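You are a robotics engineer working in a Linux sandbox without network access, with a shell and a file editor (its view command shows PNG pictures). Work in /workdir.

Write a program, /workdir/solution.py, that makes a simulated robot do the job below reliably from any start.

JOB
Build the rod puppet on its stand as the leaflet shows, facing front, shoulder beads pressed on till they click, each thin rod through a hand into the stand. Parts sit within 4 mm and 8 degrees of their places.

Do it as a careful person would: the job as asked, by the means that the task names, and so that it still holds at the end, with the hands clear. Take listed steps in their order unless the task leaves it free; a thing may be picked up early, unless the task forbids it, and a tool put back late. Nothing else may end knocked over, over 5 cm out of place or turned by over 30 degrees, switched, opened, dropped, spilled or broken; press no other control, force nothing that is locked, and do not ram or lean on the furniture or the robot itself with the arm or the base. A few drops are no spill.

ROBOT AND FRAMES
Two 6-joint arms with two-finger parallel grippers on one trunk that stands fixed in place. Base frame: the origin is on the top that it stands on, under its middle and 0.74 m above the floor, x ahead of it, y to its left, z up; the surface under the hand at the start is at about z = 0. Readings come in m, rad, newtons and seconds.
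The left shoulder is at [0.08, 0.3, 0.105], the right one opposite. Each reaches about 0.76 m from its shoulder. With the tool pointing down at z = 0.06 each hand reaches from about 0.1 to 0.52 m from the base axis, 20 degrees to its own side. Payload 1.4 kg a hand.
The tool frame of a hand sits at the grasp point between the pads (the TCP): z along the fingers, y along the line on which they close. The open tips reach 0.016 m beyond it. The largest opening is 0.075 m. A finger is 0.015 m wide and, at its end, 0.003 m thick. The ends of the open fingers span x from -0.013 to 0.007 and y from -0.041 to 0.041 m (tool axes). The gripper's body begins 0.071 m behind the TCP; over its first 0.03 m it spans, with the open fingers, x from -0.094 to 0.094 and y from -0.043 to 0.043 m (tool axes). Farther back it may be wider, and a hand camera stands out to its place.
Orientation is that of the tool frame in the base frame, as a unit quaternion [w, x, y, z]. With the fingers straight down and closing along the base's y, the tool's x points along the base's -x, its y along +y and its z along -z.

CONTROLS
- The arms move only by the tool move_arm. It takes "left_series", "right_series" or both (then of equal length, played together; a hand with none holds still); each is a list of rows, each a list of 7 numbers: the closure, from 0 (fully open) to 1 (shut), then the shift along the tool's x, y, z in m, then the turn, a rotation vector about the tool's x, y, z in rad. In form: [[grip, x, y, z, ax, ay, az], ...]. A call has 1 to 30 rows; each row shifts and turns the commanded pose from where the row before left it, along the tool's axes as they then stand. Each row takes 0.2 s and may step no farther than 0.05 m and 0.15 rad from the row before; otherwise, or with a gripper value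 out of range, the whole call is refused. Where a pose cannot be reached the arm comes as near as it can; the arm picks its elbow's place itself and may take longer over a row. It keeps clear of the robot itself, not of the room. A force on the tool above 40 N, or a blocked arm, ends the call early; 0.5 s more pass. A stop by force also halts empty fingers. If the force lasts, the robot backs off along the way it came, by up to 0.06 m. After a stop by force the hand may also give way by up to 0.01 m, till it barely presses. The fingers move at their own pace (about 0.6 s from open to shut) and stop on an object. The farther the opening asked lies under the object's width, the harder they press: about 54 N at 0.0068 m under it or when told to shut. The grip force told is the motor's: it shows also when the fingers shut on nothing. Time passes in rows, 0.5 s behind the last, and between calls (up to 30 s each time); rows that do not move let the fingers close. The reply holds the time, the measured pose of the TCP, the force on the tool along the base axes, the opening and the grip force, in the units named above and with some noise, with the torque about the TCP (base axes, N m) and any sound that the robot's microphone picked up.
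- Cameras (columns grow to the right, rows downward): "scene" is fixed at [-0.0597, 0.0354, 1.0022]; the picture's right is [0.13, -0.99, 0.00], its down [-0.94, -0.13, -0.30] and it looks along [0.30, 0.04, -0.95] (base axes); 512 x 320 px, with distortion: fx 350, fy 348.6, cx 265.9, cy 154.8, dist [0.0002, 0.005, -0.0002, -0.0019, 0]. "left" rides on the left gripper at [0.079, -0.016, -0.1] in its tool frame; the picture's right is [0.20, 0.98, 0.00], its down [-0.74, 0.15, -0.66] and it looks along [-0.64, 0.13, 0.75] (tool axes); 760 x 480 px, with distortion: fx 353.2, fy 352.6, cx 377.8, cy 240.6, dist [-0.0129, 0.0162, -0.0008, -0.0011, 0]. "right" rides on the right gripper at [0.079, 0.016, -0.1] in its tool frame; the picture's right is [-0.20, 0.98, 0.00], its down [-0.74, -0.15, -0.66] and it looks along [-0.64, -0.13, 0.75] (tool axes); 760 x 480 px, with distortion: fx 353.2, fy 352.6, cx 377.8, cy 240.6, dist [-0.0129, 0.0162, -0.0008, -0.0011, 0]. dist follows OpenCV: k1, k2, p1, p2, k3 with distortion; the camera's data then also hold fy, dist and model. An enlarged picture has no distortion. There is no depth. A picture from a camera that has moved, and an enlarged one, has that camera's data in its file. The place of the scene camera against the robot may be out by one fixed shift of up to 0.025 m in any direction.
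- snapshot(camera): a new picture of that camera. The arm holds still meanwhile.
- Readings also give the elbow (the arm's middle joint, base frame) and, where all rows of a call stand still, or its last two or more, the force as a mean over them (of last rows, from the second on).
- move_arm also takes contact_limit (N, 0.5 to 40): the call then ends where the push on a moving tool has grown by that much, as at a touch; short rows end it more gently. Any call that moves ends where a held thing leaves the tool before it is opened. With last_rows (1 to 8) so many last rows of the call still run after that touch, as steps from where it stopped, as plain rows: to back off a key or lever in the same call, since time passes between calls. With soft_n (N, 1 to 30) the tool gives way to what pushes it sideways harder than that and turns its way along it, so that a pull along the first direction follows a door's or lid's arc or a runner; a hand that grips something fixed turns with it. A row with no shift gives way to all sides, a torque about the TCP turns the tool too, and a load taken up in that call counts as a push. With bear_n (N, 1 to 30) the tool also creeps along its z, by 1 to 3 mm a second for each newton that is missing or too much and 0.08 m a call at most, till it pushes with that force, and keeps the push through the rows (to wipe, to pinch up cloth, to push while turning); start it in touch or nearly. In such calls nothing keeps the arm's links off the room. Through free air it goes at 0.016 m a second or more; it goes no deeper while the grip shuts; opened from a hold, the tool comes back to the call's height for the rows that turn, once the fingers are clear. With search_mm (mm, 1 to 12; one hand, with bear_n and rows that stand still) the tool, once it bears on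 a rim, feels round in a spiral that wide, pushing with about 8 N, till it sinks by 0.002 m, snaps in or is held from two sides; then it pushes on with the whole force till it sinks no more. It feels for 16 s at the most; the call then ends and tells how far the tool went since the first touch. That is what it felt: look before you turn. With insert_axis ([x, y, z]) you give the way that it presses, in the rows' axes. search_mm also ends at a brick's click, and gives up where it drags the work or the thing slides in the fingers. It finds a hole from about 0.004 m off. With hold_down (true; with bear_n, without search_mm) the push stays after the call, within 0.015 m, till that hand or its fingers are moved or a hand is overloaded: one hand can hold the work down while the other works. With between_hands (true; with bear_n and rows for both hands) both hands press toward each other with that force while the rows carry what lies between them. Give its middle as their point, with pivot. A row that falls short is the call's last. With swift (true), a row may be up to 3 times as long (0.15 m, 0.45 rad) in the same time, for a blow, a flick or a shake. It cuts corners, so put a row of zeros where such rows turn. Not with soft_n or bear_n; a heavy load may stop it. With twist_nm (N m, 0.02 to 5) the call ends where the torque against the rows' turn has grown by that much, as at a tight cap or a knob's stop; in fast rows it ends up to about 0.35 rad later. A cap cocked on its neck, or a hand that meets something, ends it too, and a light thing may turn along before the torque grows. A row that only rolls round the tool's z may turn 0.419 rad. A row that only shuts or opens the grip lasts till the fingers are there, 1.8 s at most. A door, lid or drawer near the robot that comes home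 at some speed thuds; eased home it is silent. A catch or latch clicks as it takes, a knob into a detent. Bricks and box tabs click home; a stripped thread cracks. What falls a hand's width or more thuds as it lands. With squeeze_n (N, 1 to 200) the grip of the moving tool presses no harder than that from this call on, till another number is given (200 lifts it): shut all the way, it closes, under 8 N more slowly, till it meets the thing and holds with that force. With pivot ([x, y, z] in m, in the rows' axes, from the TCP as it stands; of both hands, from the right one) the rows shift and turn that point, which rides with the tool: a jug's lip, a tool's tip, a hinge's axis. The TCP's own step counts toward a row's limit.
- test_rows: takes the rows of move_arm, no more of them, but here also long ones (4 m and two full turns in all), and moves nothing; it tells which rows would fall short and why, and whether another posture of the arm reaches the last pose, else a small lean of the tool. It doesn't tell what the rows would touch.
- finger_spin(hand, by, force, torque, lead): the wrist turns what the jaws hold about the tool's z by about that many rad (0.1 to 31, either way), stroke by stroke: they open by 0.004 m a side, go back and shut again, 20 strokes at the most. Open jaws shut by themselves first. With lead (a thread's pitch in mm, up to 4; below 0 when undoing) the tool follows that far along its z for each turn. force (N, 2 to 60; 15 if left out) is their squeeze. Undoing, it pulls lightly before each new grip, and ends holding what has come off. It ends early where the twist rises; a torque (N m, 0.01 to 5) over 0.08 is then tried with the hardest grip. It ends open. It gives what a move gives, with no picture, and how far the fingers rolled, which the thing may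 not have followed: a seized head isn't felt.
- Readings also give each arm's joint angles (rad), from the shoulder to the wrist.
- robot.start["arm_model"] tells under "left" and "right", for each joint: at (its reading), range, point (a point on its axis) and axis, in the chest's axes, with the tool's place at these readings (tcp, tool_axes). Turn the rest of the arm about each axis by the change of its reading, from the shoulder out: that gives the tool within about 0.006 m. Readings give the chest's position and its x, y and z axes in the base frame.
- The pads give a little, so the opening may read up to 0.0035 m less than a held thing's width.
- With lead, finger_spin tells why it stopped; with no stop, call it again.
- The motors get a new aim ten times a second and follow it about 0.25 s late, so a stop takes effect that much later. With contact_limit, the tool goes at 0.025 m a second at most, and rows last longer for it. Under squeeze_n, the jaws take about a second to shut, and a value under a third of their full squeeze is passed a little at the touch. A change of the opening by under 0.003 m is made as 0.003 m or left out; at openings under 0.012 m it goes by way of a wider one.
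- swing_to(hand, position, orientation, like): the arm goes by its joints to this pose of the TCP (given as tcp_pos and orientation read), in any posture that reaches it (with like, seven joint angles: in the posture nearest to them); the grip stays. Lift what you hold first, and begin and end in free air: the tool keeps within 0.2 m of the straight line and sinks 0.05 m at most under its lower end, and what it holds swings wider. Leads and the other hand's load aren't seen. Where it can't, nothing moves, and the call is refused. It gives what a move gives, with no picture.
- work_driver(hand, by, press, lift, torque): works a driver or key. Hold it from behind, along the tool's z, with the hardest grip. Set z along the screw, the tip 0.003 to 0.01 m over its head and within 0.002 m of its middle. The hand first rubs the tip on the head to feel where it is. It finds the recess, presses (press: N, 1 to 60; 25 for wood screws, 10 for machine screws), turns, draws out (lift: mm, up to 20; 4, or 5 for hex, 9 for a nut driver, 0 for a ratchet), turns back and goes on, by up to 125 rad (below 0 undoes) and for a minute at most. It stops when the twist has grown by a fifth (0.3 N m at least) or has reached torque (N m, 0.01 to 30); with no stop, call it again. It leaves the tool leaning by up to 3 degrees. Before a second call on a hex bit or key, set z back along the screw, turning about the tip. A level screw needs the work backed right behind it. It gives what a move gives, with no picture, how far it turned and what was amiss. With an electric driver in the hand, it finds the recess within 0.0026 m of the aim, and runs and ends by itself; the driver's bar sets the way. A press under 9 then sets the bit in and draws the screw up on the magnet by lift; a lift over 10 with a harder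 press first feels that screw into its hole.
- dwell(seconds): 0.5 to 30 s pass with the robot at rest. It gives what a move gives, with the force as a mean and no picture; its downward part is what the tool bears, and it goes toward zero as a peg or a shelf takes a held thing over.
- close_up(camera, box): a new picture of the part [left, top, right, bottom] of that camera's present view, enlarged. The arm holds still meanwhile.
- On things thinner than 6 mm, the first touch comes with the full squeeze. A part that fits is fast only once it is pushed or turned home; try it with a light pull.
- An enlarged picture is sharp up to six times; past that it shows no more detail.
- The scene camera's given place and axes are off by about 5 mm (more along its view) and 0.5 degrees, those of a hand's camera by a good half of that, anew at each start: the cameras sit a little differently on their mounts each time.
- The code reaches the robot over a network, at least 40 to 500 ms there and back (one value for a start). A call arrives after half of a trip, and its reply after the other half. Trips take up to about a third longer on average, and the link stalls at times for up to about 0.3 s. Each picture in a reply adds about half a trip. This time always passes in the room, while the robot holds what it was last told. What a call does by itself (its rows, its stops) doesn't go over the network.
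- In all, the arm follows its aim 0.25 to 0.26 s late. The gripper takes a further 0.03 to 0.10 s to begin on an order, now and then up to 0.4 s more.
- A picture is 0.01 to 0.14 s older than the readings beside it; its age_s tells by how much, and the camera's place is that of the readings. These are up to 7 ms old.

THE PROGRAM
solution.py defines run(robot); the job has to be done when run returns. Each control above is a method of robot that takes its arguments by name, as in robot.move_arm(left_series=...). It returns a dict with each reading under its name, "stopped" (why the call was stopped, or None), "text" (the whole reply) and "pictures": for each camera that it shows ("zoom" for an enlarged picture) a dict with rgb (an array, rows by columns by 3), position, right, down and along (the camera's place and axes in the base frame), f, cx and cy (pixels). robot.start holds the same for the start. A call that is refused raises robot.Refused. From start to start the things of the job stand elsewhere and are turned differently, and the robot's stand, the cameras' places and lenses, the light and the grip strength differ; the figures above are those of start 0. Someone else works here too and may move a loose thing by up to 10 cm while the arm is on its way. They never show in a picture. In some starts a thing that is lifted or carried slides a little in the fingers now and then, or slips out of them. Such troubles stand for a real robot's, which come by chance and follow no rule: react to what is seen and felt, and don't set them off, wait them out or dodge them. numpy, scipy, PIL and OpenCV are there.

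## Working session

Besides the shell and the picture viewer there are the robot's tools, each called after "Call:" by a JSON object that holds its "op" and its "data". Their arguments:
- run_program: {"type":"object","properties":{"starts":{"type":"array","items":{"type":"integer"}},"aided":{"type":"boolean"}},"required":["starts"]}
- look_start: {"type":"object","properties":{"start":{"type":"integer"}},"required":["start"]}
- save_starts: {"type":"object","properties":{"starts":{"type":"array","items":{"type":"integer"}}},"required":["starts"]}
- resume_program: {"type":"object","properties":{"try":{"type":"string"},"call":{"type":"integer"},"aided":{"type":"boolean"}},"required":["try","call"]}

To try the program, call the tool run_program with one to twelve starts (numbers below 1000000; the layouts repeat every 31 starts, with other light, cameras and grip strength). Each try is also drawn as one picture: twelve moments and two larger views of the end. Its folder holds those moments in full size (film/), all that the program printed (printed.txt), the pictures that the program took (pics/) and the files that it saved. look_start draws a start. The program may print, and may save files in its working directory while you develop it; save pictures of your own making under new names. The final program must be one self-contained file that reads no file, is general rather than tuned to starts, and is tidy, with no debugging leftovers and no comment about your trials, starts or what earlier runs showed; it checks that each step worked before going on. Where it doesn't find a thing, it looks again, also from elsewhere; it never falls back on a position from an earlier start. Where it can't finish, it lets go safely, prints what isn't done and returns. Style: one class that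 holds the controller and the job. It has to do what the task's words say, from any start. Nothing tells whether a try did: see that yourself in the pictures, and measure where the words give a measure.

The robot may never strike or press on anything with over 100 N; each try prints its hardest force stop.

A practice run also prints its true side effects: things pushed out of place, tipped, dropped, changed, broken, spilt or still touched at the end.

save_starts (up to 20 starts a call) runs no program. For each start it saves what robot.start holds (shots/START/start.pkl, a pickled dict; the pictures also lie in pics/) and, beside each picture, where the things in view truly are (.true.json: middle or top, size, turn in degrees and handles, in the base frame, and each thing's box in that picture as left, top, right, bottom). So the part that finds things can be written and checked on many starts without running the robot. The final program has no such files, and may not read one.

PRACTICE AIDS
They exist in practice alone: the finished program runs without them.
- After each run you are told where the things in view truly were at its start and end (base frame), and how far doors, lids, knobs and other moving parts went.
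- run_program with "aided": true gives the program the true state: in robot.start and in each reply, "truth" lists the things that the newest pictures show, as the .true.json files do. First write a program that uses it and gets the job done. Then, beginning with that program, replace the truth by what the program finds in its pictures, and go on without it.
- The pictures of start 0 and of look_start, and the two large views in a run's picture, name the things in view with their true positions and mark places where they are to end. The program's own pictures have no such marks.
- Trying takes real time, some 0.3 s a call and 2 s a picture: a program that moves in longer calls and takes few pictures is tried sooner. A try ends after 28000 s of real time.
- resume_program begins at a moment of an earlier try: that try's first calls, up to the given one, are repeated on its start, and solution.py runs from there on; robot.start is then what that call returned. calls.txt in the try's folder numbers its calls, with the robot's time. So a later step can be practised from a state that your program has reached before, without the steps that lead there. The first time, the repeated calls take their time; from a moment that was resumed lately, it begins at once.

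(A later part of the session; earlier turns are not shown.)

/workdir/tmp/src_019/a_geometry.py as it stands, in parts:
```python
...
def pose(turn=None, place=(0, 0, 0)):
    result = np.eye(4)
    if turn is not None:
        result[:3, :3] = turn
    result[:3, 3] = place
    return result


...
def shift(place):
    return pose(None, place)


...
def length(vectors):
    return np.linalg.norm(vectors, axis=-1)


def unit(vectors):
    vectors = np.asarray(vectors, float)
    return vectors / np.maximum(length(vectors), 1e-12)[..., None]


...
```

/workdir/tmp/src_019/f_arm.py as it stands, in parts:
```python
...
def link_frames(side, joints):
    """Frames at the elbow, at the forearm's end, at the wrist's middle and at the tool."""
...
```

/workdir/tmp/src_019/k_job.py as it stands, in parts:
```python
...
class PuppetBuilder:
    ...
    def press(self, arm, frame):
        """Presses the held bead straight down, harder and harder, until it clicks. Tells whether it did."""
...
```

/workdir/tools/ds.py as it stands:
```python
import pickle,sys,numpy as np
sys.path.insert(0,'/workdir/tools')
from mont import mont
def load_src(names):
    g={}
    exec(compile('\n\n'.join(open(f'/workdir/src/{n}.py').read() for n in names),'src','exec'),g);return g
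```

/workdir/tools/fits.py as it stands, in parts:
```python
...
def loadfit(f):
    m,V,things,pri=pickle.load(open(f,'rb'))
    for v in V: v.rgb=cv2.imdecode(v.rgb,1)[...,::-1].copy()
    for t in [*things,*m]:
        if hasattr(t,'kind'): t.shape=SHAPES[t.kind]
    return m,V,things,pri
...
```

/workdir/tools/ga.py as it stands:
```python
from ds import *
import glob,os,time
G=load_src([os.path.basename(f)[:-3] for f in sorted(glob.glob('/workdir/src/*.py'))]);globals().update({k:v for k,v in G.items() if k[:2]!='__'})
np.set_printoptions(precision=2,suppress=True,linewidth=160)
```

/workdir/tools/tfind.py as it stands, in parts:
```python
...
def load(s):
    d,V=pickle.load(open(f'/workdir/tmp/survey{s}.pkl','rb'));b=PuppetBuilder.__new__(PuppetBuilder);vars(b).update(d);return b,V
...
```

```bash
cd /workdir; cat src/c_fitting.py src/e_finding.py; grep -n "^def \|^class \|^[A-Z_, ]* =" src/a_geometry.py src/d_table.py
```

```text
# ---------------------------------------------------------------- fitting things to pictures

TONE_LOW, TONE_STEP, TONE_COUNT = np.array([-1.6, -1.2, -2.4]), np.array([0.05, 0.04, 0.1]), np.array([60, 60, 40])
TABLE_LEVELS, SHEEN_LEVELS = np.array([128, 65, 88]), np.array([92, 84, 88])


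def tones(view, pixels):
    """Redness, blueness and brightness at the pixels, as logarithms relative to the table's colour."""
    levels = np.log(sample(view.rgb, pixels) + np.float32(8)) - view.balance
    levels[..., [0, 2]] -= levels[..., [1]]
    return levels[..., [0, 2, 1]]


def likeness_table(lights):
    """For every colour, how well each tone suits it, from 0 to 1. The last row, for NOTHING, is all ones.

    Lights: the ways in which the colours may be seen, each as a share of the full light, a sheen and a weight."""
    cells = TONE_LOW + (np.indices(TONE_COUNT).reshape(3, -1).T + 0.5) * TONE_STEP
    table = np.zeros((len(SHADES) + 1, len(cells)), np.float32)
    for (colour, shades), (light, sheen, weight) in itertools.product(SHADES.items(), lights):
        for shade in np.array(shades):
            levels = np.exp(shade[2] + np.array([shade[0], shade[1], 0])) * TABLE_LEVELS
            middle = np.log(((levels - 8) * light + 8 + sheen * SHEEN_LEVELS) / TABLE_LEVELS)
            middle[:2] -= middle[2]
            squares = (((cells - middle) / (shade[3:] + 0.03 * (1 - light))) ** 2).sum(1)
            table[colour] = np.maximum(table[colour], weight * np.exp(-0.25 * np.maximum(squares - 4, 0)))
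    table[NOTHING] = 1
    return table


LIKENESS = likeness_table([(1, 0, 1)])
LIKENESS_IN_SHADOW = likeness_table([(1, 0, 1), (0.55, 0, 0.86), (0.3, 0, 0.74), (0.6, 0.2, 0.7), (0.6, 0.6, 0.5)])


def tone_cells(tone):
    cell = np.clip((tone - TONE_LOW) / TONE_STEP, 0, TONE_COUNT - 1).astype(int)
    return (cell[..., 0] * TONE_COUNT[1] + cell[..., 1]) * TONE_COUNT[2] + cell[..., 2]


def edge_scores(view, edges, pixels, reach):
    """From 0 to 1, how much the picture looks like these edges when they are laid at these pixels."""
    sides = [tones(view, pixels + sign * edges.across * reach) for sign in (-1, 1)]
    cells = [tone_cells(side) for side in sides]
    contrast = (sides[0] - sides[1]) ** 2 @ np.array([2.0, 2.0, 1.0])
    score = contrast / (contrast + 0.012)
    for k in (0, 1):
        known = 0.1 + 0.9 * LIKENESS_IN_SHADOW[edges.colours[k], cells[k]]
        score *= np.where(edges.colours[k] == NOTHING, 1 - 0.5 * LIKENESS[edges.colours[1 - k], cells[k]], known)
    return score


def expected_edges(thing, view, things, most):
    """A thing's visible edges with their pixels and with how these move as the thing moves."""
    edges = visible_edges(thing, view, [t for t in [*things, *view.robot] if t is not thing])
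    if len(edges.points) < 6:
        return None
    chosen = np.unique(np.linspace(0, len(edges.points) - 1, most).astype(int))
    points, normals = edges.points[chosen], edges.normals[chosen]
    axes = thing.pose[:3, :3].T
    moves = np.concatenate([np.broadcast_to(axes[:, None], (3, *points.shape)),
                            np.cross(axes[:, None], points - thing.pose[:3, 3])])
    pixels = project(view, points)
    along = unit(project(view, points + 0.01 * unit(np.cross(normals, points - view.pose[:3, 3]))) - pixels)
    across = along[:, ::-1] * [1, -1]
    scale = ((project(view, points + 0.01 * normals) - pixels) * across).sum(1) / 0.01
    return Record(points=points, normals=normals, colours=edges.colours[:, chosen], pixels=pixels, moves=moves,
                  across=across * np.sign(scale)[:, None], scale=np.abs(scale),
                  flow=(project(view, points + 1e-4 * moves) - pixels) / 1e-4)


def search(thing, views, things, rounds=4, tries=250):
    """Moves a thing, within its doubt, to where its edges suit the views best. Gives the score there."""
    shown = [(view, edges) for view in views if (edges := expected_edges(thing, view, things, 70))]
    if not shown:
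        return 0.0
    chance = np.random.default_rng(0)
    root = np.linalg.cholesky(thing.doubt)
    best, spread, score = np.zeros(6), 1.3 * np.eye(6), 0.0
    for _ in range(rounds):
        guesses = best + chance.normal(size=(tries, 6)) @ spread.T * np.linspace(0, 1.2, tries)[:, None] ** 0.5
        scores = -0.002 * (guesses ** 2).sum(1)
        for view, edges in shown:
            blur = np.sqrt(np.mean(np.tensordot((root @ spread).T, edges.flow, 1) ** 2) * 6)
            reach = np.maximum(np.clip(0.5 * blur, 0.5 * edges.scale, thing.shape.radius / 14 * edges.scale), 1.8)
            pixels = edges.pixels + np.tensordot(guesses @ root.T, edges.flow, 1)
            scores += edge_scores(view, edges, pixels, reach[:, None]).sum(1) / sum(len(e.points) for _, e in shown)
        elite = guesses[np.argsort(-scores)[:tries // 14]]
        best, score = elite[0], scores.max()
        spread = np.linalg.cholesky(0.35 * np.cov(elite.T) + 0.05 * spread @ spread.T)
    thing.pose = thing.pose @ from_step(root @ best)
    return score


def measure_edges(view, edges, reach):
    """How far each edge truly lies from where it is expected (mm), and how clear it is."""
    span = np.maximum(reach * edges.scale, 1.5)
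    offsets = np.linspace(-1.3, 1.3, 23)[:, None] * span
    pixels = edges.pixels + offsets[..., None] * edges.across
    stride = np.maximum(0.12 * span, 1)[:, None] * edges.across
    slope = length(sum(sample(view.rgb, pixels + aside + stride).astype(float) - sample(view.rgb, pixels + aside - stride)
                       for aside in np.multiply.outer([-1.5, 0, 1.5], edges.across[:, ::-1] * [1, -1])))
    before, here, after = slope[:-2], slope[1:-1], slope[2:]
    clear = edge_scores(view, edges, pixels[1:-1], np.maximum(0.6 * edges.scale, 2)[:, None])
    clear *= (here >= before) & (here > after)
    peak = np.argmax(clear * np.sqrt(here) * np.exp(-0.5 * (offsets[1:-1] / span) ** 2), 0), np.arange(len(span))
    between = (after[peak] - before[peak]) / np.maximum(2 * (2 * here[peak] - before[peak] - after[peak]), 1e-6)
    found = offsets[1:-1][peak] + np.clip(between, -0.5, 0.5) * (offsets[1] - offsets[0])
    faint = np.clip(0.14 * length(sample(view.rgb, edges.pixels[None])[0].astype(float)), 9, 20)
    return found / edges.scale, clear[peak] * np.minimum(here[peak] / faint, 1)


def refine(movers, views, things, priors):
    """Fits several things to the edges in several views at once, allowing for a small error of each view.

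    Sets each thing's pose, doubt and support (how much of its outline the pictures bear out)."""
    count = 6 * len(movers)
    size = count + len(views) * (3 + len(movers))
    errors = np.zeros(size - count)
    for reach in (1.8, 1.0, 0.6):
        rows, gaps, weights, noises, tally = [], [], [], [], np.zeros((len(movers), 2))
        for (v, view), (m, thing) in itertools.product(enumerate(views), enumerate(movers)):
            edges = expected_edges(thing, view, things, 260)
            if not edges:
                continue
            row, first = np.zeros((len(edges.points), size)), count + v * (3 + len(movers))
            row[:, 6 * m:6 * m + 6] = (edges.moves * edges.normals).sum(2).T
            row[:, first:first + 3] = edges.normals * view.error
            outward = ((edges.points - edges.points.mean(0)) * edges.normals).sum(1)
            noise = np.hypot(0.15, 0.25 / edges.scale)
            row[:, first + 3 + m] = 0.6 * noise * outward / (np.abs(outward).mean() + 0.1)
            known = row[:, count:] @ errors
            edges.pixels = edges.pixels + (known * edges.scale)[:, None] * edges.across
            gap, clear = measure_edges(view, edges, reach)
            tally[m] += clear.sum(), len(clear)
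            rows.append(row), gaps.append(gap + known), noises.append(noise)
            weights.append(clear ** 2 * min(1, 50 / len(clear)) / noise ** 2)
        for thing, (borne, expected) in zip(movers, tally):
            thing.support, thing.shown = borne / max(expected, 12), int(expected)
        if not rows:
            return
        rows, gaps, weights, noises = map(np.concatenate, (rows, gaps, weights, noises))
        belief, start, step = np.eye(size), np.zeros(size), np.r_[np.zeros(count), errors]
        for m, (thing, (prior, doubt)) in enumerate(zip(movers, priors)):
            belief[6 * m:6 * m + 6, 6 * m:6 * m + 6] = np.linalg.inv(doubt)
            start[6 * m:6 * m + 6] = to_step(invert(thing.pose) @ prior)
        for width in np.geomspace(4 * reach, 1.3, 6):
            weighted = rows.T * weights / (1 + ((gaps - rows @ step) / (width * noises)) ** 2 / 2) ** 2
            doubt = np.linalg.inv(belief + weighted @ rows)
            step = doubt @ (belief @ start + weighted @ gaps)
        errors = step[count:]
        for m, thing in enumerate(movers):
            thing.pose = thing.pose @ from_step(step[6 * m:6 * m + 6])
            thing.doubt = doubt[6 * m:6 * m + 6, 6 * m:6 * m + 6]


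def fit(movers, views, things):
    priors = [(thing.pose, thing.doubt) for thing in movers]
    for thing in movers:
        search(thing, views, things, 5, 600)
    refine(movers, views, things, priors)


def align(view, known, things):
    """Shifts a view sideways until some things of known pose suit it."""
    shown = [edges for thing in known if (edges := expected_edges(thing, view, things, 80))]
    grid = np.array(list(itertools.product(range(-9, 10), repeat=2))) @ view.pose[:3, :2].T
    best, count = np.zeros(3), sum(len(edges.points) for edges in shown) + 10
    for stride in (0.9, 0.25):
        shifts = best + stride * grid
        scores = -0.002 * length(shifts) ** 2
        for edges in shown:
            reach = np.maximum(0.8 * stride * edges.scale, 1.8)[:, None]
            scores += edge_scores(view, edges, project(view, edges.points + shifts[:, None]), reach).sum(1) / count
        best = shifts[scores.argmax()]
    view.pose = shift(-best) @ view.pose


def surface_tones(thing, view, things):
    """The colours that a view should show at some points of a thing, and the cells of the tones that it has there."""
    points = apply(thing.pose, line_points(thing.shape, np.array([500.0, 0, 0]), 5)[0])
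    points = points[::len(points) // 150 + 1]
    points = points + 2 * unit(middle_of(thing) - points)
    pixels, eye = project(view, points), view.pose[:3, 3]
    _, colours, index = hit_things([thing, *things, *view.robot], eye, unit(points - eye))
    shown = (index == 0) & inside(view, pixels)
    return colours[shown], tone_cells(tones(view, pixels[None]))[0, shown]


def colour_match(thing, views, things):
    """From 0 to 1, how well the views show a thing's colours where it should be."""
    matches = [LIKENESS_IN_SHADOW[surface_tones(thing, view, things)] for view in views]
    return np.concatenate([np.zeros(3), *matches]).mean()


def bare_share(thing, view, things):
    """From 0 to 1, how much bare table a view shows where a thing should be."""
    colours, cells = surface_tones(thing, view, things)
    return np.sum(LIKENESS[TABLE, cells] > LIKENESS_IN_SHADOW[colours, cells] + 0.1) / (len(cells) + 10)


def middle_of(thing):
    return apply(thing.pose, thing.shape.middle)


def doubt_of(shifts, turns, about=np.eye(4)):
    """Covariance of a thing's pose from deviations in mm and degrees along the axes of a frame fixed to it."""
    turn, lever = about[:3, :3], np.cross(np.eye(3), about[:3, 3])
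    carry = np.block([[turn, lever @ turn], [np.zeros((3, 3)), turn]])
    return carry @ np.diag(np.r_[np.broadcast_to(shifts, 3), np.radians(np.broadcast_to(turns, 3))] ** 2) @ carry.T
# ---------------------------------------------------------------- finding things on the table

TABLE_MIDDLE, TABLE_REACH = np.array([300, 0]), np.array([400, 720])


def level_map(views, grid, colour, height):
    """How much the views agree that a colour lies at this height over each place of the grid."""
    points = np.dstack([grid, np.full(grid.shape[:2], height)]).astype(np.float32)
    total, count = np.zeros(grid.shape[:2]), np.full(grid.shape[:2], 0.2)
    for view in views:
        pixels = project(view, points)
        shown = inside(view, pixels)
        if shown.any():
            window = ndimage.find_objects(shown.astype(int))[0]
            shown = shown[window] * sample(view.unhidden, pixels[window] / 8 - 0.44)
            total[window] += shown * likeness(view, pixels[window], colour)
            count[window] += shown
    return (total / count).astype(np.float32)


def likely_poses(kind, rest, views, middle, reach, count, cell=3):
    """Poses, about a middle, at which the colours seen from above suit a thing that rests in the given way."""
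    form = SHAPES[kind]
    grid = middle + np.stack(np.meshgrid(*(np.arange(-r, r, cell) for r in reach), indexing="ij"), -1)
    half = int((length(apply(rest, form.middle)[:2]) + form.radius + 20) / cell)
    eye = 1e4 * UP
    lines = unit(np.c_[np.indices((2 * half + 1,) * 2).reshape(2, -1).T * cell - half * cell, np.zeros((2 * half + 1) ** 2)] - eye)
    depth, colours, _ = (a.reshape(2 * half + 1, -1) for a in hit_things([thing_at(kind, rest)], eye, lines))
    layers = []
    for colour in set(colours.ravel()) - {NOTHING, BORE}:
        patch = (colours == colour).astype(np.float32)
        if patch.sum() > 0.05 * (colours != NOTHING).sum():
            ring = cv2.dilate(patch, cv2.getStructuringElement(cv2.MORPH_ELLIPSE, (11, 11))) - patch
            layers.append((level_map(views, grid, colour, eye[2] - np.median(depth[patch > 0])),
                           patch / patch.sum() - 0.7 * ring / ring.sum()))
    yaws = np.arange(0, 360, 360 if kind in ROUND and abs(rest[2, 2]) > 0.99 else 5)
    best, turn = np.full(grid.shape[:2], -np.inf), np.zeros(grid.shape[:2])
    for yaw in yaws:
        spin = cv2.getRotationMatrix2D((half, half), float(yaw), 1)
        score = sum(cv2.filter2D(level, -1, cv2.warpAffine(kernel, spin, kernel.shape)) for level, kernel in layers)
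        best, turn = np.maximum(score, best), np.where(score > best, np.radians(yaw), turn)
    peaks = np.argwhere((best == ndimage.maximum_filter(best, 7)) & (best > 0.1))
    peaks = sorted(map(tuple, peaks), key=lambda peak: -best[peak])[:count]
    return [upright(*grid[peak], turn[peak]) @ rest for peak in peaks]


def best_views(views, point, count):
    """The views that show a point largest."""
    def size(view):
        pixel = project(view, point)
        return inside(view, pixel, 12) * sample(view.unhidden, pixel[None, None] / 8)[0, 0] * view.f / length(point - view.pose[:3, 3])

    return [view for view in sorted(views, key=size, reverse=True)[:count] if size(view) > 0]


def sliding_doubt(thing, slide, turn):
    """The doubt of a thing that rests on the table."""
    tip = 0.05 if abs(thing.pose[2, 2]) > 0.999 else 2.5
    return doubt_of((slide, slide, 0.2 + tip / 3), (tip, tip, turn), pose(thing.pose[:3, :3].T, thing.shape.middle))


def contents(holder, names):
    """The named parts, where their holder bears them."""
    return {name: thing_at(STEPS[name].kind, holder.pose @ shift(at), doubt_of(1, 2))
            for name, at in HOLDERS.get(holder.kind, {}).items() if name in names}


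def try_pose(kind, frame, views, things, inside_it=()):
    """The thing fitted near a pose on the table, turned whichever way suits the views best, with its merit."""
    views, trials = best_views(views, apply(frame, SHAPES[kind].middle), 5), []
    turns = 1 if kind in ROUND or frame[2, 2] < 0.99 else 8 if kind == "head" else 2
    for yaw in np.arange(turns) * 2 * np.pi / turns:
        thing = thing_at(kind, frame @ upright(0, 0, yaw))
        prior = thing.pose, sliding_doubt(thing, 12 if kind in HOLDERS else 3, 15 if kind == "head" else 5)
        thing.doubt = prior[1]
        trials.append((search(thing, views, things, rounds=5), thing, prior))
    trials = sorted(trials, key=lambda trial: -trial[0])[:2]
    for _, thing, prior in trials:
        thing.doubt = prior[1] / 4
        search(thing, views, things)
        refine([thing], views, things, [prior])
        parts = list(contents(thing, inside_it).values())
        fit(parts, views, [thing, *things])
        thing.merit = np.mean([t.support for t in [thing, *parts]]) * colour_match(thing, views, things + parts)
        thing.merit *= min(thing.shown / 60, 1)
    return max((thing for _, thing, _ in trials), key=lambda thing: thing.merit)


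def chest_mark(torso, views, things):
    """Above zero where the views show the gold V on the side taken for the torso's front, below zero otherwise."""
    total = 0.0
    for view in views:
        eye = view.pose[:3, 3]
        facing = unit(eye - middle_of(torso)) @ torso.pose[:3, 0]
        points = apply(torso.pose, list(itertools.product([13.5 * np.sign(facing)], range(-8, 9, 2), range(18, 43, 2))))
        pixels = project(view, points)
        shown = inside(view, pixels) & (hit_things([torso, *things, *view.robot], eye, unit(points - eye))[2] == 0)
        if abs(facing) > 0.35 and shown.mean() > 0.7 and view.f > 0.7 * length(eye - points[0]):
            redness = tones(view, pixels[None, shown])[0, :, 0]
            total += facing * np.clip((np.ptp(np.percentile(redness, [15, 92])) - 0.35) / 0.15, -1, 1)
    return total
src/a_geometry.py:14:UP = np.array([0.0, 0.0, 1.0])
src/a_geometry.py:19:def pose(turn=None, place=(0, 0, 0)):
src/a_geometry.py:27:def rotation(vector):
src/a_geometry.py:31:def shift(place):
src/a_geometry.py:35:def upright(x, y, yaw, z=0.0):
src/a_geometry.py:39:def yaw_of(frame):
src/a_geometry.py:43:def invert(frame):
src/a_geometry.py:47:def apply(frame, points):
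src/a_geometry.py:51:def apply_each(frames, points):
src/a_geometry.py:55:def to_step(frame):
src/a_geometry.py:60:def from_step(step):
src/a_geometry.py:64:def length(vectors):
src/a_geometry.py:68:def unit(vectors):
src/a_geometry.py:73:def swing(start, end):
src/a_geometry.py:79:def project(view, points):
src/a_geometry.py:84:def sight_lines(view, pixels):
src/a_geometry.py:89:def on_level(view, pixels, height=0.0):
src/a_geometry.py:95:def inside(view, pixels, border=2):
src/a_geometry.py:99:def sample(image, pixels):
src/a_geometry.py:104:def pinhole(picture):
src/a_geometry.py:121:TABLE, WOOD, GOLD, RED, GREEN, BLUE, WHITE, BLACK, BROWN, BATIK, GREY, BORE = range(12)
src/a_geometry.py:122:NOTHING = -1
src/a_geometry.py:125:def lathe(profile, at=(0, 0, 0), axis=UP):
src/a_geometry.py:135:def disc(radius, at, colour):
src/a_geometry.py:139:def limb(start, end, r0, r1, bands):
src/a_geometry.py:146:def ball(at, radius, colour):
src/a_geometry.py:151:def block(corners, colour):
src/a_geometry.py:162:def box(xs, ys, zs, colour):
src/a_geometry.py:166:def shape(cones=(), blocks=()):
src/a_geometry.py:178:def hit_shape(form, eye, lines):
src/a_geometry.py:204:def hit_things(things, eye, lines):
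src/a_geometry.py:218:def gap_to_shape(form, points):
src/a_geometry.py:234:def line_points(form, eye, spacing):
src/a_geometry.py:262:def visible_edges(thing, view, others):
src/d_table.py:3:MAP_LOW, MAP_SIZE = np.array([-250, -850]), np.array([1150, 1700])
src/d_table.py:6:def table_colour(views):
src/d_table.py:14:def pixel_grid(view, step):
src/d_table.py:18:def likeness(view, pixels, colour):
src/d_table.py:22:def table_grain(view, steepness):
src/d_table.py:44:def extend_map(chart, view, steepness):
src/d_table.py:50:def match_grain(view, chart, reach, half=16):
src/d_table.py:78:def solve_view(view, prior, spread):
src/d_table.py:94:def locate_view(view, chart, reaches):
```

```bash
cd /workdir; cat tools/lg.sh tools/st.sh tools/tr.py tmp/pr.py; for k in 4 8 12 14 9; do echo == $k; grep -n "plan\|SETBACK\|FORGET\|TEXT" runs/019_start$k/log.txt | grep -v "heard: snap" | cut -c1-130 | awk '/SETBACK|FORGET|TEXT|spot/'; done
```

```text
#!/bin/bash
# lg.sh run from to : compact log
awk -v a=$2 -v b=$3 '$1+0>=a && $1+0<=b' /workdir/runs/$1/log.txt | cut -c1-4,10-190 | sed 's/ F (.*op.*//; s/-0\.0/0/g; s/\b0\.0\b/0/g' | tr -s ' ' | awk '{if($2=="carry"){$1="";$2="";printf " >%s",$0}else printf "\n%s",$0}' | tr -s ' '; echo
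#!/bin/bash
# st.sh NNN : measures per step and setbacks
for d in $(ls -dv /workdir/runs/$1_start*); do [ -f $d/log.txt ] || continue; echo -n "${d##*start}: "; awk '/=== STEP/{if(n)printf "%s%d%s ",n,c,(p>1||(p&&!c)?"p"p:"");n=($5=="s"?"f":"")substr($6,1,3)(($6=="first"||$6=="second")?substr($7,1,1):"");sub("fir","1",n);sub("sec","2",n);c=0;p=0}/measured/{c++}/picked/{p++}END{printf "%s%d p%d\n",n,c,p}' $d/log.txt; grep -E "SETBACK|FORGET|ERROR|REFUSED|STOPPED|TEXT|SHUN" $d/log.txt | grep -v "heard: snap" | cut -c1-4,10-${3:-130} | head -${2:-8}; done
"tr.py run from to words... : truth track"
import pickle,sys,numpy as np
T=pickle.load(open(f'/workdir/runs/{sys.argv[1]}/truths.pkl','rb'));last=None
for c,n,L in T:
    if int(sys.argv[2])<=c<=int(sys.argv[3]):
        s=' '.join('%s(%d %d %d y%d t%d)'%(w[:4],*np.round(np.array(t['centre'])*1000),t['yaw'],t['tilt']) for w in sys.argv[4:] for t in L if w in t['name'])
        if s!=last: print(c,n[:4],s)
        last=s
import sys;sys.path.insert(0,'/workdir/tools')
from ga import *
for f in sorted(glob.glob(f'runs/{sys.argv[1]}_start*/plays.pkl')):
    P=pickle.load(open(f,'rb'));last=-9;n=0
    for p in P:
        if p['by'][-1]!='press': continue
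        T=link_frames(p['side'],p['q'])[3]@shift(PAD)
        if p['call']>last+1: T0=link_frames(p['side'],p['q0'])[3]@shift(PAD);n+=1;print('\n',f[14:16],p['call'],p['side'][0],'z',T0[:3,2].round(1),end=' ') if n<7 else 0
        last=p['call']
        if n<7 and len(p['P'])==3: print('[%d|%d %d %d r%.0f%s]'%(p['F'][2],*(T-T0)[:3,3].round(),np.degrees(length(to_step(invert(T0)@T)[3:])),'*'*('snap' in p['text'])),end='')
== 4
31:  76  176 FORGET torso
269: 432  766 plan first bead right tilt 0 w14 cost 8.1 at(40 -452 -0) spot(137 -145) (0.00)
== 8
104: 199  372 SETBACK pick Missing the sash is not where it was
105: 199  372 FORGET sash
137: 264  453 plan torso left tilt -18 w29 cost 10.7 at(188 421 -0) spot(201 41) (0.00)
295: 509  802 SETBACK press Setback the right arm was stopped
== 12
204: 328  635 plan first bead right tilt 0 w14 cost 8.8 at(195 -307 -0) spot(149 -25) (0.00)
291: 489  901 plan head left tilt -24 w10 cost 9.2 at(236 539 0) spot(146 128) (0.00)
== 14
39: 105  198 plan skirt left tilt -24 w45 cost 10.1 at(159 378 0) spot(263 309) (0.00)
== 9
150: 216  409 plan sash left tilt -6 w39 cost 10.5 at(-8 138 -0) spot(160 93) (0.00)
163: 247  462 SETBACK pick Missing the sash is not where it was
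164: 247  462 FORGET sash
168: 266  480 SETBACK pick Missing the sash is not where it was
169: 266  480 FORGET sash
173: 285  497 SETBACK pick Missing the sash is not where it was
174: 285  497 FORGET sash
179: 308  517 SETBACK pick Missing the sash is not where it was
180: 308  517 FORGET sash
185: 334  542 SETBACK pick Missing the sash is not where it was
186: 334  542 FORGET sash
```

```bash
cd /workdir; export OPENBLAS_NUM_THREADS=1; python tools/tr.py 019_start4 0 110 torso | head -5; python tools/tr.py 019_start8 0 230 sash | head; python tools/tr.py 019_start9 150 380 sash | head; tools/lg.sh 019_start9 205 380 | cut -c1-200; grep -n "plan\|picked" runs/019_start4/log.txt | cut -c1-110| sed -n 9,18p;  grep -n "plan\|picked\|home" runs/019_start8/log.txt | cut -c1-150| tail -14
```

```text
1 move tors(257 388 27 y-61 t0)
63 move tors(238 480 27 y-64 t0)
1 move sash(294 290 7 y-8 t0)
7 snap 
21 snap sash(294 290 7 y-8 t0)
23 snap 
25 snap sash(294 290 7 y-8 t0)
33 snap 
50 snap sash(294 290 7 y-8 t0)
54 clos 
57 snap sash(294 290 7 y-8 t0)
229 move sash(293 289 8 y-9 t0)
150 move sash(1 149 7 y91 t0)
226 move sash(1 148 8 y91 t2)
227 move sash(1 149 20 y91 t2)
228 move sash(1 148 33 y91 t2)
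229 move sash(1 149 49 y91 t2)
230 swin sash(2 149 49 y91 t2)
231 move sash(167 105 48 y140 t2)
232 snap sash(167 105 48 y141 t2)
234 move sash(167 107 13 y141 t2)
235 move sash(167 106 7 y141 t1)

 213 fit lrr skirt s53/569 d(0.2 0 0) r(-0.3 -1.0 0)
 213 fit lrr skirt s54/627 d(-0.8 0.1 -5.7) r(-0.1 0.7 0)
 213 fit lrr skirt s38/633 d(-0.5 -0.1 -6.5) r(-0.7 -0.2 0)
 213 fit lrr skirt s28/634 d(-0.3 0 -3.6) r(-0.8 -2.8 0)
 213 fit lrr skirt s23/599 d(-0.5 0.6 -2.9) r(-3.0 -0.2 0)
 213 fit lrr skirt s21/563 d(-0.6 1.1 -2.1) r(-3.1 -0.2 0)
 213 fit lrr skirt s12/563 d(0.5 -0.2 -3.8) r(-0.6 1.8 0)
 213 fit lrr skirt s11/478 d(0.3 0.8 -1.9) r(-0.7 0.9 0)
 213 fit lrr skirt s6/416 d(0.2 -0.3 0.1) r(0.3 0 0)
 213 fit lrr skirt s7/371 d(0 -0.1 0.7) r(0.2 -0.1 0)
 213 fit lrr skirt s6/333 d(-0.1 0.4 1.4) r(-0.3 -0.1 0)
 213 fit lrr skirt s7/307 d(0.1 0.1 0.3) r(-0.2 0.2 0)
 213 fit lrr skirt s6/282 d(-0.1 -0.4 -0.9) r(0.4 0 0)
 213 fit lrr skirt s8/228 d(0.2 -0.1 2.2) r(0.3 0 0)
 213 fit lrr skirt s8/216 d(0.1 0 -1.5) r(0.3 -0.1 0)
 213 fit lrr skirt s10/157 d(0.6 0.3 2.4) r(0.3 0.3 0)
 213 fit lrr skirt s13/142 d(0.1 0.2 -0.1) r(0.5 -0.3 0)
 213 fit lrr skirt s10/105 d(0.2 0.4 0.4) r(0 -0.1 0)
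 213 fit lrr skirt s9/89 d(0.1 0.3 -0.7) r(-0.1 -0.2 0)
 213 fit lrr skirt s7/69 d(0 0 0.1) r(0 0 0)
 213 fit lrr skirt s7/61 d(-0.2 -0.3 -3.7) r(0.3 -0.2 0)
 213 fit lrr skirt s5/25 d(0 0 0.4) r(0 0 0)
 213 fit lrr skirt s0/0 d(0 0 0) r(0 0 0)
 213 fit lrr skirt s0/0 d(0 0 0) r(0 0 0)
 213 fit lrr skirt s0/0 d(0 0 0) r(0 0 0)
 213 fit lrr skirt s0/0 d(0 0 0) r(0 0 0)
 213 fit lrr skirt s0/0 d(0 0 0) r(0 0 0)
 213 fit lrr skirt s0/0 d(0 0 0) r(0 0 0)
 213 fit lrr skirt s0/0 d(0 0 0) r(0 0 0)
 213 home skirt top (0 0) h 0 | yaws | true 
 213 === STEP a sash cpu 66
 216 plan sash left tilt -6 w39 cost 10.5 at(-8 138 -0) spot(160 93) (0.00)
 220 fit l sash s49/260 d(-0.6 0 0) r(0 0 0)
 224 fit l sash s51/260 d(0.1 -0.1 0) r(0 0 0)
 226 picked op 38.5 off (0.9 0 0.4)
 233 fit l sash s49/240 d(-0.1 -0.6 0.4) r(-1.0 0.4 0)
 233 fit l sash s48/239 d(-0.5 -1.1 0.1) r(-1.6 0.8 0)
 233 fit l sash s48/240 d(-0.5 -1.1 0) r(-1.6 0.8 0) > 6.0 (-0.5 0 5.3) > -2.0 (0.3 0.1 -0.4)
 235 let go
 240 fit l sash s49/260 d(-0.4 -0.5 -0.1) r(0 0 0)
 243 plan sash right tilt -48 w39 cost 5.9 at(160 93 -0) (0.00)
 247 fit r sash s24/91 d(1.7 -3.1 0) r(0 0 0)
 247 SETBACK pick Missing the sash is not where it was
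 247 FORGET sash
 262 find sash True ('0.27', '(159 93 -0)')
 262 plan sash right tilt -48 w39 cost 5.9 at(159 93 -0) (0.00)
 266 fit r sash s25/260 d(1.7 0.5 0) r(0 0 0)
 266 SETBACK pick Missing the sash is not where it was
 266 FORGET sash
 281 find sash True ('0.25', '(159 93 0)')
 281 plan sash right tilt -48 w39 cost 5.9 at(159 93 0) (0.00)
 285 fit r sash s25/260 d(0.5 -0.1 0) r(0 0 0)
 285 SETBACK pick Missing the sash is not where it was
 285 FORGET sash
 300 find sash True ('0.25', '(159 93 0)')
 300 plan sash right tilt -48 w39 cost 5.9 at(159 93 0) (0.00)
 304 fit r sash s55/260 d(0.2 3.7 0.1) r(0 0 0)
 308 fit r sash s16/260 d(0.2 -0.2 0) r(0 0 0)
 308 SETBACK pick Missing the sash is not where it was
 308 FORGET sash
 326 find sash True ('0.27', '(159 93 -0)')
 326 plan sash right tilt -48 w39 cost 5.9 at(159 93 -0) (0.00)
 330 fit r sash s53/260 d(0.2 3.5 0.1) r(0 0 0)
 334 fit r sash s16/260 d(0.1 -0.2 0) r(0 0 0)
 334 SETBACK pick Missing the sash is not where it was
 334 FORGET sash
 352 find sash True ('0.25', '(159 93 -0)')
 352 plan sash right tilt -48 w39 cost 5.9 at(159 93 -0) (0.00)
 356 fit r sash s52/260 d(0.1 3.6 0.1) r(0 0 0)
 360 fit r sash s53/260 d(-0.1 0 0.1) r(0 0 0)
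 365 picked op 38.3 off (2.2 0 0.4)
 369 fit r sash s55/260 d(1.1 -0.7 1.7) r(-3.5 -0.5 0)
 369 fit r sash s51/252 d(0.4 -1.7 3.9) r(0.6 -0.2 0)
 374 fit rl main rod s80/83 d(0.8 0.6 0) r(0.1 -0.2 0) sash s61/463 d(-0.8 2.6 -1.6) r(0.2 -1.0 0)
 374 fit rl main rod s80/83 d(0.8 0.6 0) r(0.1 -0.2 0) sash s61/463 d(-0.8 2.6 -1.6) r(0.2 -1.0 0)
 374 measured (-2.1 3.5 12.5) tilt (-3.4 -1.8) (-0.2 -0.1) > 8.0 (0.1 2.2 7.3)
 377 fit rl main rod s80/81 d(0.1 0.2 0) r(0 -0.1 0) sash s60/436 d(-0.1 -0.6 0.6) r(0.1 -0.8 0)
 377 fit rl main rod s80/81 d(0.1 0.2 0) r(0 -0.1 0) sash s61/435 d(-0.1 -0.7 0.6) r(0.1 -0.9 0)
 377 measured (0.1 1.5 7.9) tilt (0.2 0.2) (-0.1 0) > 3.0 (-1.1 0.2 3.7) > 3.0 (-0.6 0.6 2.7) > 3.0 (-0.6 0.6 2.8)
195: 327  607 plan red arm right tilt -29 w15 cost 4.7 at(248 -302 72)  (0.00)
198: 337  621 picked op 14.2 off (0.4 0.0 0.3)
232: 374  680 plan blue arm right tilt -24 w15 cost 6.6 at(254 -383 73)  (0.00)
235: 384  695 picked op 14.5 off (0.7 0.0 0.9)
258: 411  737 plan blue arm right tilt -42 w15 cost 1.6 at(344 -100 150)  (-0.26)
261: 422  751 picked op 14.2 off (0.3 0.0 0.0)
269: 432  766 plan first bead right tilt 0 w14 cost 8.1 at(40 -452 -0) spot(137 -145) (0.00)
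272: 442  783 picked op 12.5 off (0.5 0.0 -0.1)
278: 460  818 plan first bead right tilt -29 w14 cost 3.8 at(135 -147 0)  (0.00)
281: 470  833 picked op 12.5 off (0.8 0.0 -0.2)
428: 682 1049 home torso top (-0.0 0.0) h -0.0 yaw -0.1 | yaws -0 1 4 -0 | true 0 0 4 0
430: 686 1067 plan first thin rod right tilt -59 w12 cost 6.4 at(416 -233 7)  (0.00)
433: 696 1079 picked op 11.0 off (0.9 0.0 -0.1)
483: 751 1186 home first thin rod top (2.2 3.5) h 0.0  | yaws 5 -1 9 -0 | true 2 -1 6 2 rod-1(-0.1 0.7 z0 t2)
484: 754 1199 plan first thin rod left tilt -42 w12 cost 1.6 at(354 93 6)  (0.00)
487: 766 1213 picked op 11.0 off (1.7 0.0 0.0)
494: 774 1226 home first thin rod top (2.0 0.5) h 0.0  | yaws 2 -2 7 -0 | true 2 -2 6 2 rod-1(0.0 -0.3 z0 t1)
496: 778 1236 plan second thin rod right tilt -48 w12 cost 4.9 at(370 -287 7)  (0.00)
499: 789 1248 picked op 11.2 off (0.3 0.0 0.2)
538: 831 1315 home second thin rod top (-0.8 2.8) h 0.0  | yaws 2 -2 2 -0 | true 2 -3 2 2 rod-1(-1.0 -0.5 z0 t1) rod+1(-1.6 -1.6 z0 t1)
543: 833 1315 home first thin rod top (1.3 -0.1) h 0.0  | yaws 1 -2 2 -0 | true 2 -3 2 2 rod-1(-1.0 -0.5 z0 t1) rod+1(-1.6 -1.6 z0 t1)
548: 835 1315 home second thin rod top (-1.4 2.4) h 0.0  | yaws 2 -1 2 -0 | true 2 -3 2 2 rod-1(-1.0 -0.5 z0 t1) rod+1(-1.6 -1.6 z0 t1)
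551: 837 1315 home head top (-0.0 0.0) h 0.0 yaw 2.2 | yaws 2 -1 2 2 | true 2 -3 2 2 rod-1(-1.0 -0.5 z0 t1) rod+1(-1.6 -1.6 z0 t1)
555: 839 1315 home crown top (0.0 -0.0) h 0.0  | yaws 2 -1 2 2 | true 2 -3 2 2 rod-1(-1.0 -0.5 z0 t1) rod+1(-1.6 -1.6 z0 t1)
```

```bash
cd /workdir; cat tools/mont.py; ls runs/019_start9/ov | sed -n '/sash/p' | head -20 | tr '\n' ' '; ls runs/019_start8/ov | grep sash | head -5; python - <<E
import cv2,numpy as np
fs=['019_start9/ov/0247_sash','019_start9/ov/0266_sash','019_start9/ov/0304_sash','019_start9/ov/0308_sash','019_start9/ov/0360_sash','019_start8/ov/0199_sash']
ims=[cv2.resize(cv2.imread('runs/%s.jpg'%f),(520,480)) for f in fs]
cv2.imwrite('tmp/m.jpg',np.vstack([np.hstack(ims[:3]),np.hstack(ims[3:])]))
E
```

```text
import sys
from PIL import Image
def mont(out,files,cols,scale=1.0):
    ims=[Image.open(f).convert('RGB') if isinstance(f,str) else Image.fromarray(f) for f in files]
    ims=[i.resize((int(i.width*scale),int(i.height*scale)),Image.LANCZOS) for i in ims]
    w=max(i.width for i in ims);h=max(i.height for i in ims)
    rows=(len(ims)+cols-1)//cols
    M=Image.new('RGB',(w*cols,h*rows))
    for k,i in enumerate(ims): M.paste(i,((k%cols)*w,(k//cols)*h))
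    M.save(out)
if __name__=='__main__':
    mont(sys.argv[1],sys.argv[4:],int(sys.argv[2]),float(sys.argv[3]))
0220_sash.jpg 0224_sash.jpg 0233_sash.jpg 0240_sash.jpg 0247_sash.jpg 0266_sash.jpg 0285_sash.jpg 0304_sash.jpg 0308_sash.jpg 0330_sash.jpg 0334_sash.jpg 0356_sash.jpg 0360_sash.jpg 0369_sash.jpg 0374_sash.jpg 0377_sash.jpg 0397_sash.jpg 0199_sash.jpg
0221_sash.jpg
0225_sash.jpg
0233_sash.jpg
0238_sash.jpg
```

View /workdir/tmp/m.jpg

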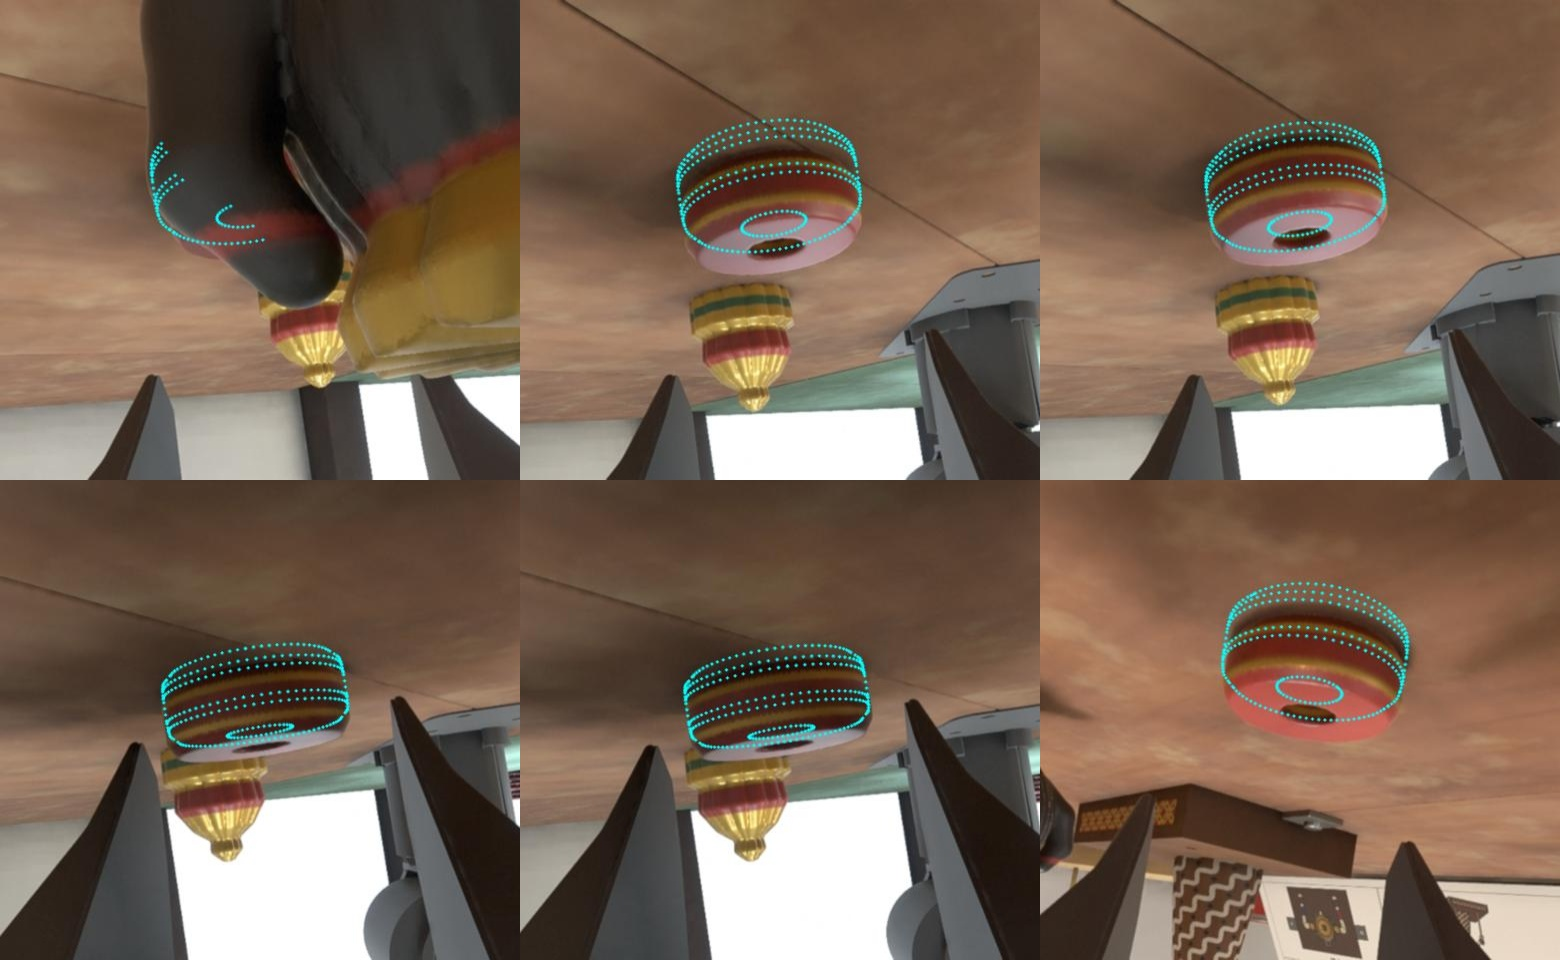

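```bash
cd /workdir; export OPENBLAS_NUM_THREADS=1; cat tools/fits.py; python tools/tr.py 019_start9 150 380 head | grep head | head; python - <<E
import sys;sys.path.insert(0,'tools')
from fits import *
for f in ['019_start9/fits/0247_sash','019_start9/fits/0266_sash','019_start9/fits/0304_sash','019_start9/fits/0308_sash','019_start9/fits/0360_sash','019_start8/fits/0199_sash','019_start8/fits/0221_sash']:
    m,V,things,pr=loadfit('runs/'+f+'.pkl')[:4]
    print(f,[(w.error,w.pose[:3,3].round()) for w in V],m[0].support)
E
```

```text
from ga import *
def loadfit(f):
    m,V,things,pri=pickle.load(open(f,'rb'))
    for v in V: v.rgb=cv2.imdecode(v.rgb,1)[...,::-1].copy()
    for t in [*things,*m]:
        if hasattr(t,'kind'): t.shape=SHAPES[t.kind]
    return m,V,things,pri
def draw(things,w,others,size=380):
    E=[visible_edges(t,w,[o for o in others+w.robot if o is not t]) for t in things];P=project(w,E[-1].points)
    if len(P)<3: return np.zeros((size,size,3),np.uint8)
    m=(P.min(0)+P.max(0))/2;k=size/(np.ptp(P,axis=0).max()*1.25+8);A=np.array([[k,0,size/2-k*m[0]],[0,k,size/2-k*m[1]]])
    im=cv2.warpAffine(w.rgb,A,(size,size),flags=cv2.INTER_CUBIC);im=(255*(im/255)**0.75).astype(np.uint8)
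    for e in E:
        for p in project(w,e.points)@A[:,:2].T+A[:,2]: cv2.circle(im,(int(p[0]*16),int(p[1]*16)),14,(0,255,255),-1,cv2.LINE_AA,4)
    return im
150 move head(115 20 36 y-112 t0)
019_start9/fits/0247_sash [(1.2, array([120., -41.,  66.]))] 0.24726262991800668
019_start9/fits/0266_sash [(1.2, array([168., -47.,  64.]))] 0.25760597655935
019_start9/fits/0304_sash [(1.2, array([168., -47.,  66.]))] 0.5553161157941796
019_start9/fits/0308_sash [(1.2, array([169., -43.,  32.]))] 0.1670506841284957
019_start9/fits/0360_sash [(1.2, array([168., -44.,  33.]))] 0.5313975591480766
019_start8/fits/0199_sash [(1.2, array([240., 408.,  68.]))] 0.25452490221921653
019_start8/fits/0221_sash [(1.2, array([238., 407.,  68.]))] 0.5861652610603235
```

```bash
cd /workdir; export OPENBLAS_NUM_THREADS=1; cat > tmp/pr2.py <<'E'
import sys;sys.path.insert(0,'/workdir/tools')
from ga import *
D=[]
for f in sorted(glob.glob(f'runs/{sys.argv[1]}_start*/plays.pkl')):
    P=pickle.load(open(f,'rb'));last=-9;n=0
    TT=pickle.load(open(f.replace('plays','truths'),'rb'));T={c:L for c,_,L in TT}
    for p in P:
        if p['by'][-1]!='press': continue
        tool=link_frames(p['side'],p['q'])[3]@shift(PAD)
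        def get(c):
            L=T[c];b=min([t for t in L if 'bead' in t['name']],key=lambda t:length(np.array(t['centre'])*1000-tool[:3,3]),default=None);t=[t for t in L if 'torso' in t['name']]
            return b,(t or [None])[0]
        if p['call']>last+1:
            T0=link_frames(p['side'],p['q0'])[3]@shift(PAD);n+=1;b0,t0=get(p['call']-1);q0=p['q0'];F0=[x for x in P if x['call']==p['call']-1][0]['F']
            ok=b0 and t0 and length(np.array(b0['centre'])*1000-tool[:3,3])<40
            if ok:
                out=unit((np.array(b0['centre'])-t0['centre'])*[1,1,0]);R=np.array([out,np.cross(UP,out),UP])
                if len(sys.argv)>2: print('\n'+f[14:16],p['call'],p['side'][0],'z',(R@T0[:3,2]).round(1),end=' ')
        last=p['call']
        if ok and len(p['P'])==3:
            b,t=get(p['call'])
            if not(b and t): continue
            d=1000*(np.array(b['centre'])-b0['centre'])
            if length(d)>30: continue
            D.append(dict(f=f,n=n,side=p['side'],q=p['q'],q0=q0,c=p['P'][-1],F=np.array(p['F']),F0=np.array(F0),read=(tool-T0)[:3,3],true=d,R=R,snap='snap' in p['text']))
            if len(sys.argv)>2 and (p['call']%2 or 'snap' in p['text']): print('[F%d %d %d|r%d %d|t%d %d %d|%d/%d%s]'%(*(R@p['F']).round(),*(R@(tool-T0)[:3,3]).round()[:2],*(R@d).round(),t['tilt'],b['tilt'],'*'*('snap' in p['text'])),end='')
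pickle.dump(D,open('tmp/press.pkl','wb'));print(len(D))
E
python tmp/pr2.py 019 v
```

```text
10 385 r z [ 0.5 -0.2 -0.8] [F1 0 5|r-1 1|t-1 1 -2|1/1][F-1 1 12|r-2 1|t0 0 -3|2/1][F0 2 15|r-3 1|t0 0 -4|2/1*]
10 428 r z [-0.4  0.2 -0.9] [F0 1 9|r3 -2|t3 -2 -4|3/2][F1 -1 15|r6 -3|t4 -3 -6|3/2][F0 2 23|r8 -4|t4 -3 -6|4/2][F-1 1 30|r10 -5|t5 -4 -6|4/1][F-2 0 35|r11 -5|t6 -4 -7|5/0*]
11 491 r z [ 0.7 -0.1 -0.7] [F2 -1 4|r-2 1|t0 0 -2|1/1][F3 -1 15|r-3 2|t0 0 -3|1/1][F0 1 16|r-3 2|t0 0 -4|1/1*]
12 384 l z [-0.4 -0.3 -0.8] [F1 2 7|r2 3|t2 2 -4|2/2][F0 2 14|r4 6|t3 4 -5|3/3][F0 0 21|r5 8|t3 4 -6|3/3][F1 0 28|r6 9|t5 5 -6|4/2][F0 -1 33|r9 11|t8 7 -7|5/2*]
12 432 r z [-0.5  0.3 -0.8] [F0 -1 9|r3 -2|t3 -1 -1|2/1][F1 1 14|r5 -3|t3 -1 -2|3/1*]
14 467 r z [ 0.5 -0.2 -0.8] [F2 -1 5|r-1 1|t0 0 -3|1/2][F2 0 14|r-2 2|t1 1 -4|2/2][F2 0 17|r-2 3|t2 1 -5|3/2*]
14 519 r z [-0.4  0.4 -0.8] [F1 0 5|r2 -1|t2 -2 -4|2/2][F-1 1 14|r5 -4|t4 -3 -5|3/3][F-1 -2 19|r8 -5|t5 -2 -6|3/3][F-1 1 28|r9 -6|t6 -2 -6|4/3][F2 -1 34|r13 -6|t9 -3 -7|5/2*]
34 347 l z [-0.  -0.6 -0.8] [F0 1 4|r1 4|t0 3 -3|1/2][F0 0 13|r2 7|t1 4 -5|3/2][F0 -1 17|r2 7|t1 4 -5|3/3*]
34 403 r z [-0.6  0.3 -0.8] [F-4 3 11|r1 -2|t1 0 -3|1/3][F2 0 12|r4 -3|t2 -1 -4|2/3][F2 -1 21|r6 -5|t2 -1 -5|3/2*]
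4/ 500 r z [ 0.5 -0.2 -0.9] [F1 1 8|r-1 1|t0 1 -3|1/1][F2 1 16|r-2 3|t1 1 -4|2/1][F1 1 18|r-2 3|t1 1 -5|2/1*]
4/ 544 r z [-0.4  0.3 -0.9] [F1 0 7|r4 -2|t3 -1 -3|3/2][F2 0 15|r7 -4|t5 -2 -4|3/3][F0 2 21|r8 -6|t6 -3 -5|4/3][F1 0 27|r20 -11|t17 -8 -6|8/8*]
6/ 360 r z [ 0.7 -0.1 -0.7] [F1 0 11|r-2 1|t0 0 -1|0/2][F1 0 17|r-3 0|t0 -1 -2|1/2][F4 -3 22|r-4 0|t0 -1 -3|1/2*]
6/ 401 r z [-0.5  0.3 -0.8] [F-1 0 6|r3 -1|t2 -2 -4|2/1][F0 1 14|r8 -4|t6 -3 -5|4/2][F1 0 20|r9 -5|t6 -3 -6|5/2][F-2 1 27|r11 -5|t7 -4 -6|5/1][F1 -1 4|r12 -6|t11 -5 -6|6/3*]
7/ 388 r z [ 0.5 -0.2 -0.8] [F-1 0 8|r-2 2|t0 1 -2|1/2][F-1 1 14|r-3 2|t1 1 -3|2/2*]
7/ 430 r z [-0.4  0.4 -0.8] [F0 1 9|r3 -2|t2 -2 -4|2/2][F2 0 17|r5 -4|t3 -1 -5|3/3][F1 0 21|r7 -5|t3 -1 -6|3/2][F1 0 27|r8 -6|t4 -2 -6|4/1*]
8/ 459 r z [ 0.7 -0.1 -0.7] [F2 -1 5|r-3 1|t-2 2 -3|1/2][F2 -3 14|r-4 1|t-1 1 -3|1/2][F2 -2 17|r-5 1|t-1 0 -4|1/2*]
8/ 501 r z [-0.4  0.3 -0.9] [F1 -1 5|r2 -1|t2 0 -3|2/2][F3 -2 11|r6 -3|t5 -2 -4|3/3][F2 -1 21|r9 -3|t5 -2 -5|4/3][F-1 1 28|r11 -3|t6 -2 -5|4/2][F1 -1 4|r7 -3|t7 -2 -4|4/2]
8/ 524 r z [-0.5  0.1 -0.9] [F1 -1 8|r5 -2|t5 -1 -2|3/1][F0 1 20|r7 -2|t4 0 -4|3/2*]
9/ 563 r z [-0.4 -0.5 -0.8] [F0 0 7|r1 1|t1 1 -2|1/3][F0 0 15|r4 3|t3 1 -3|3/3][F0 -2 17|r3 3|t3 1 -4|3/3*]
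9/ 624 r z [ 0.6  0.  -0.8] [F1 1 8|r-2 -1|t-1 0 -4|1/2][F0 0 16|r-1 -2|t1 -1 -6|2/2*]114
```

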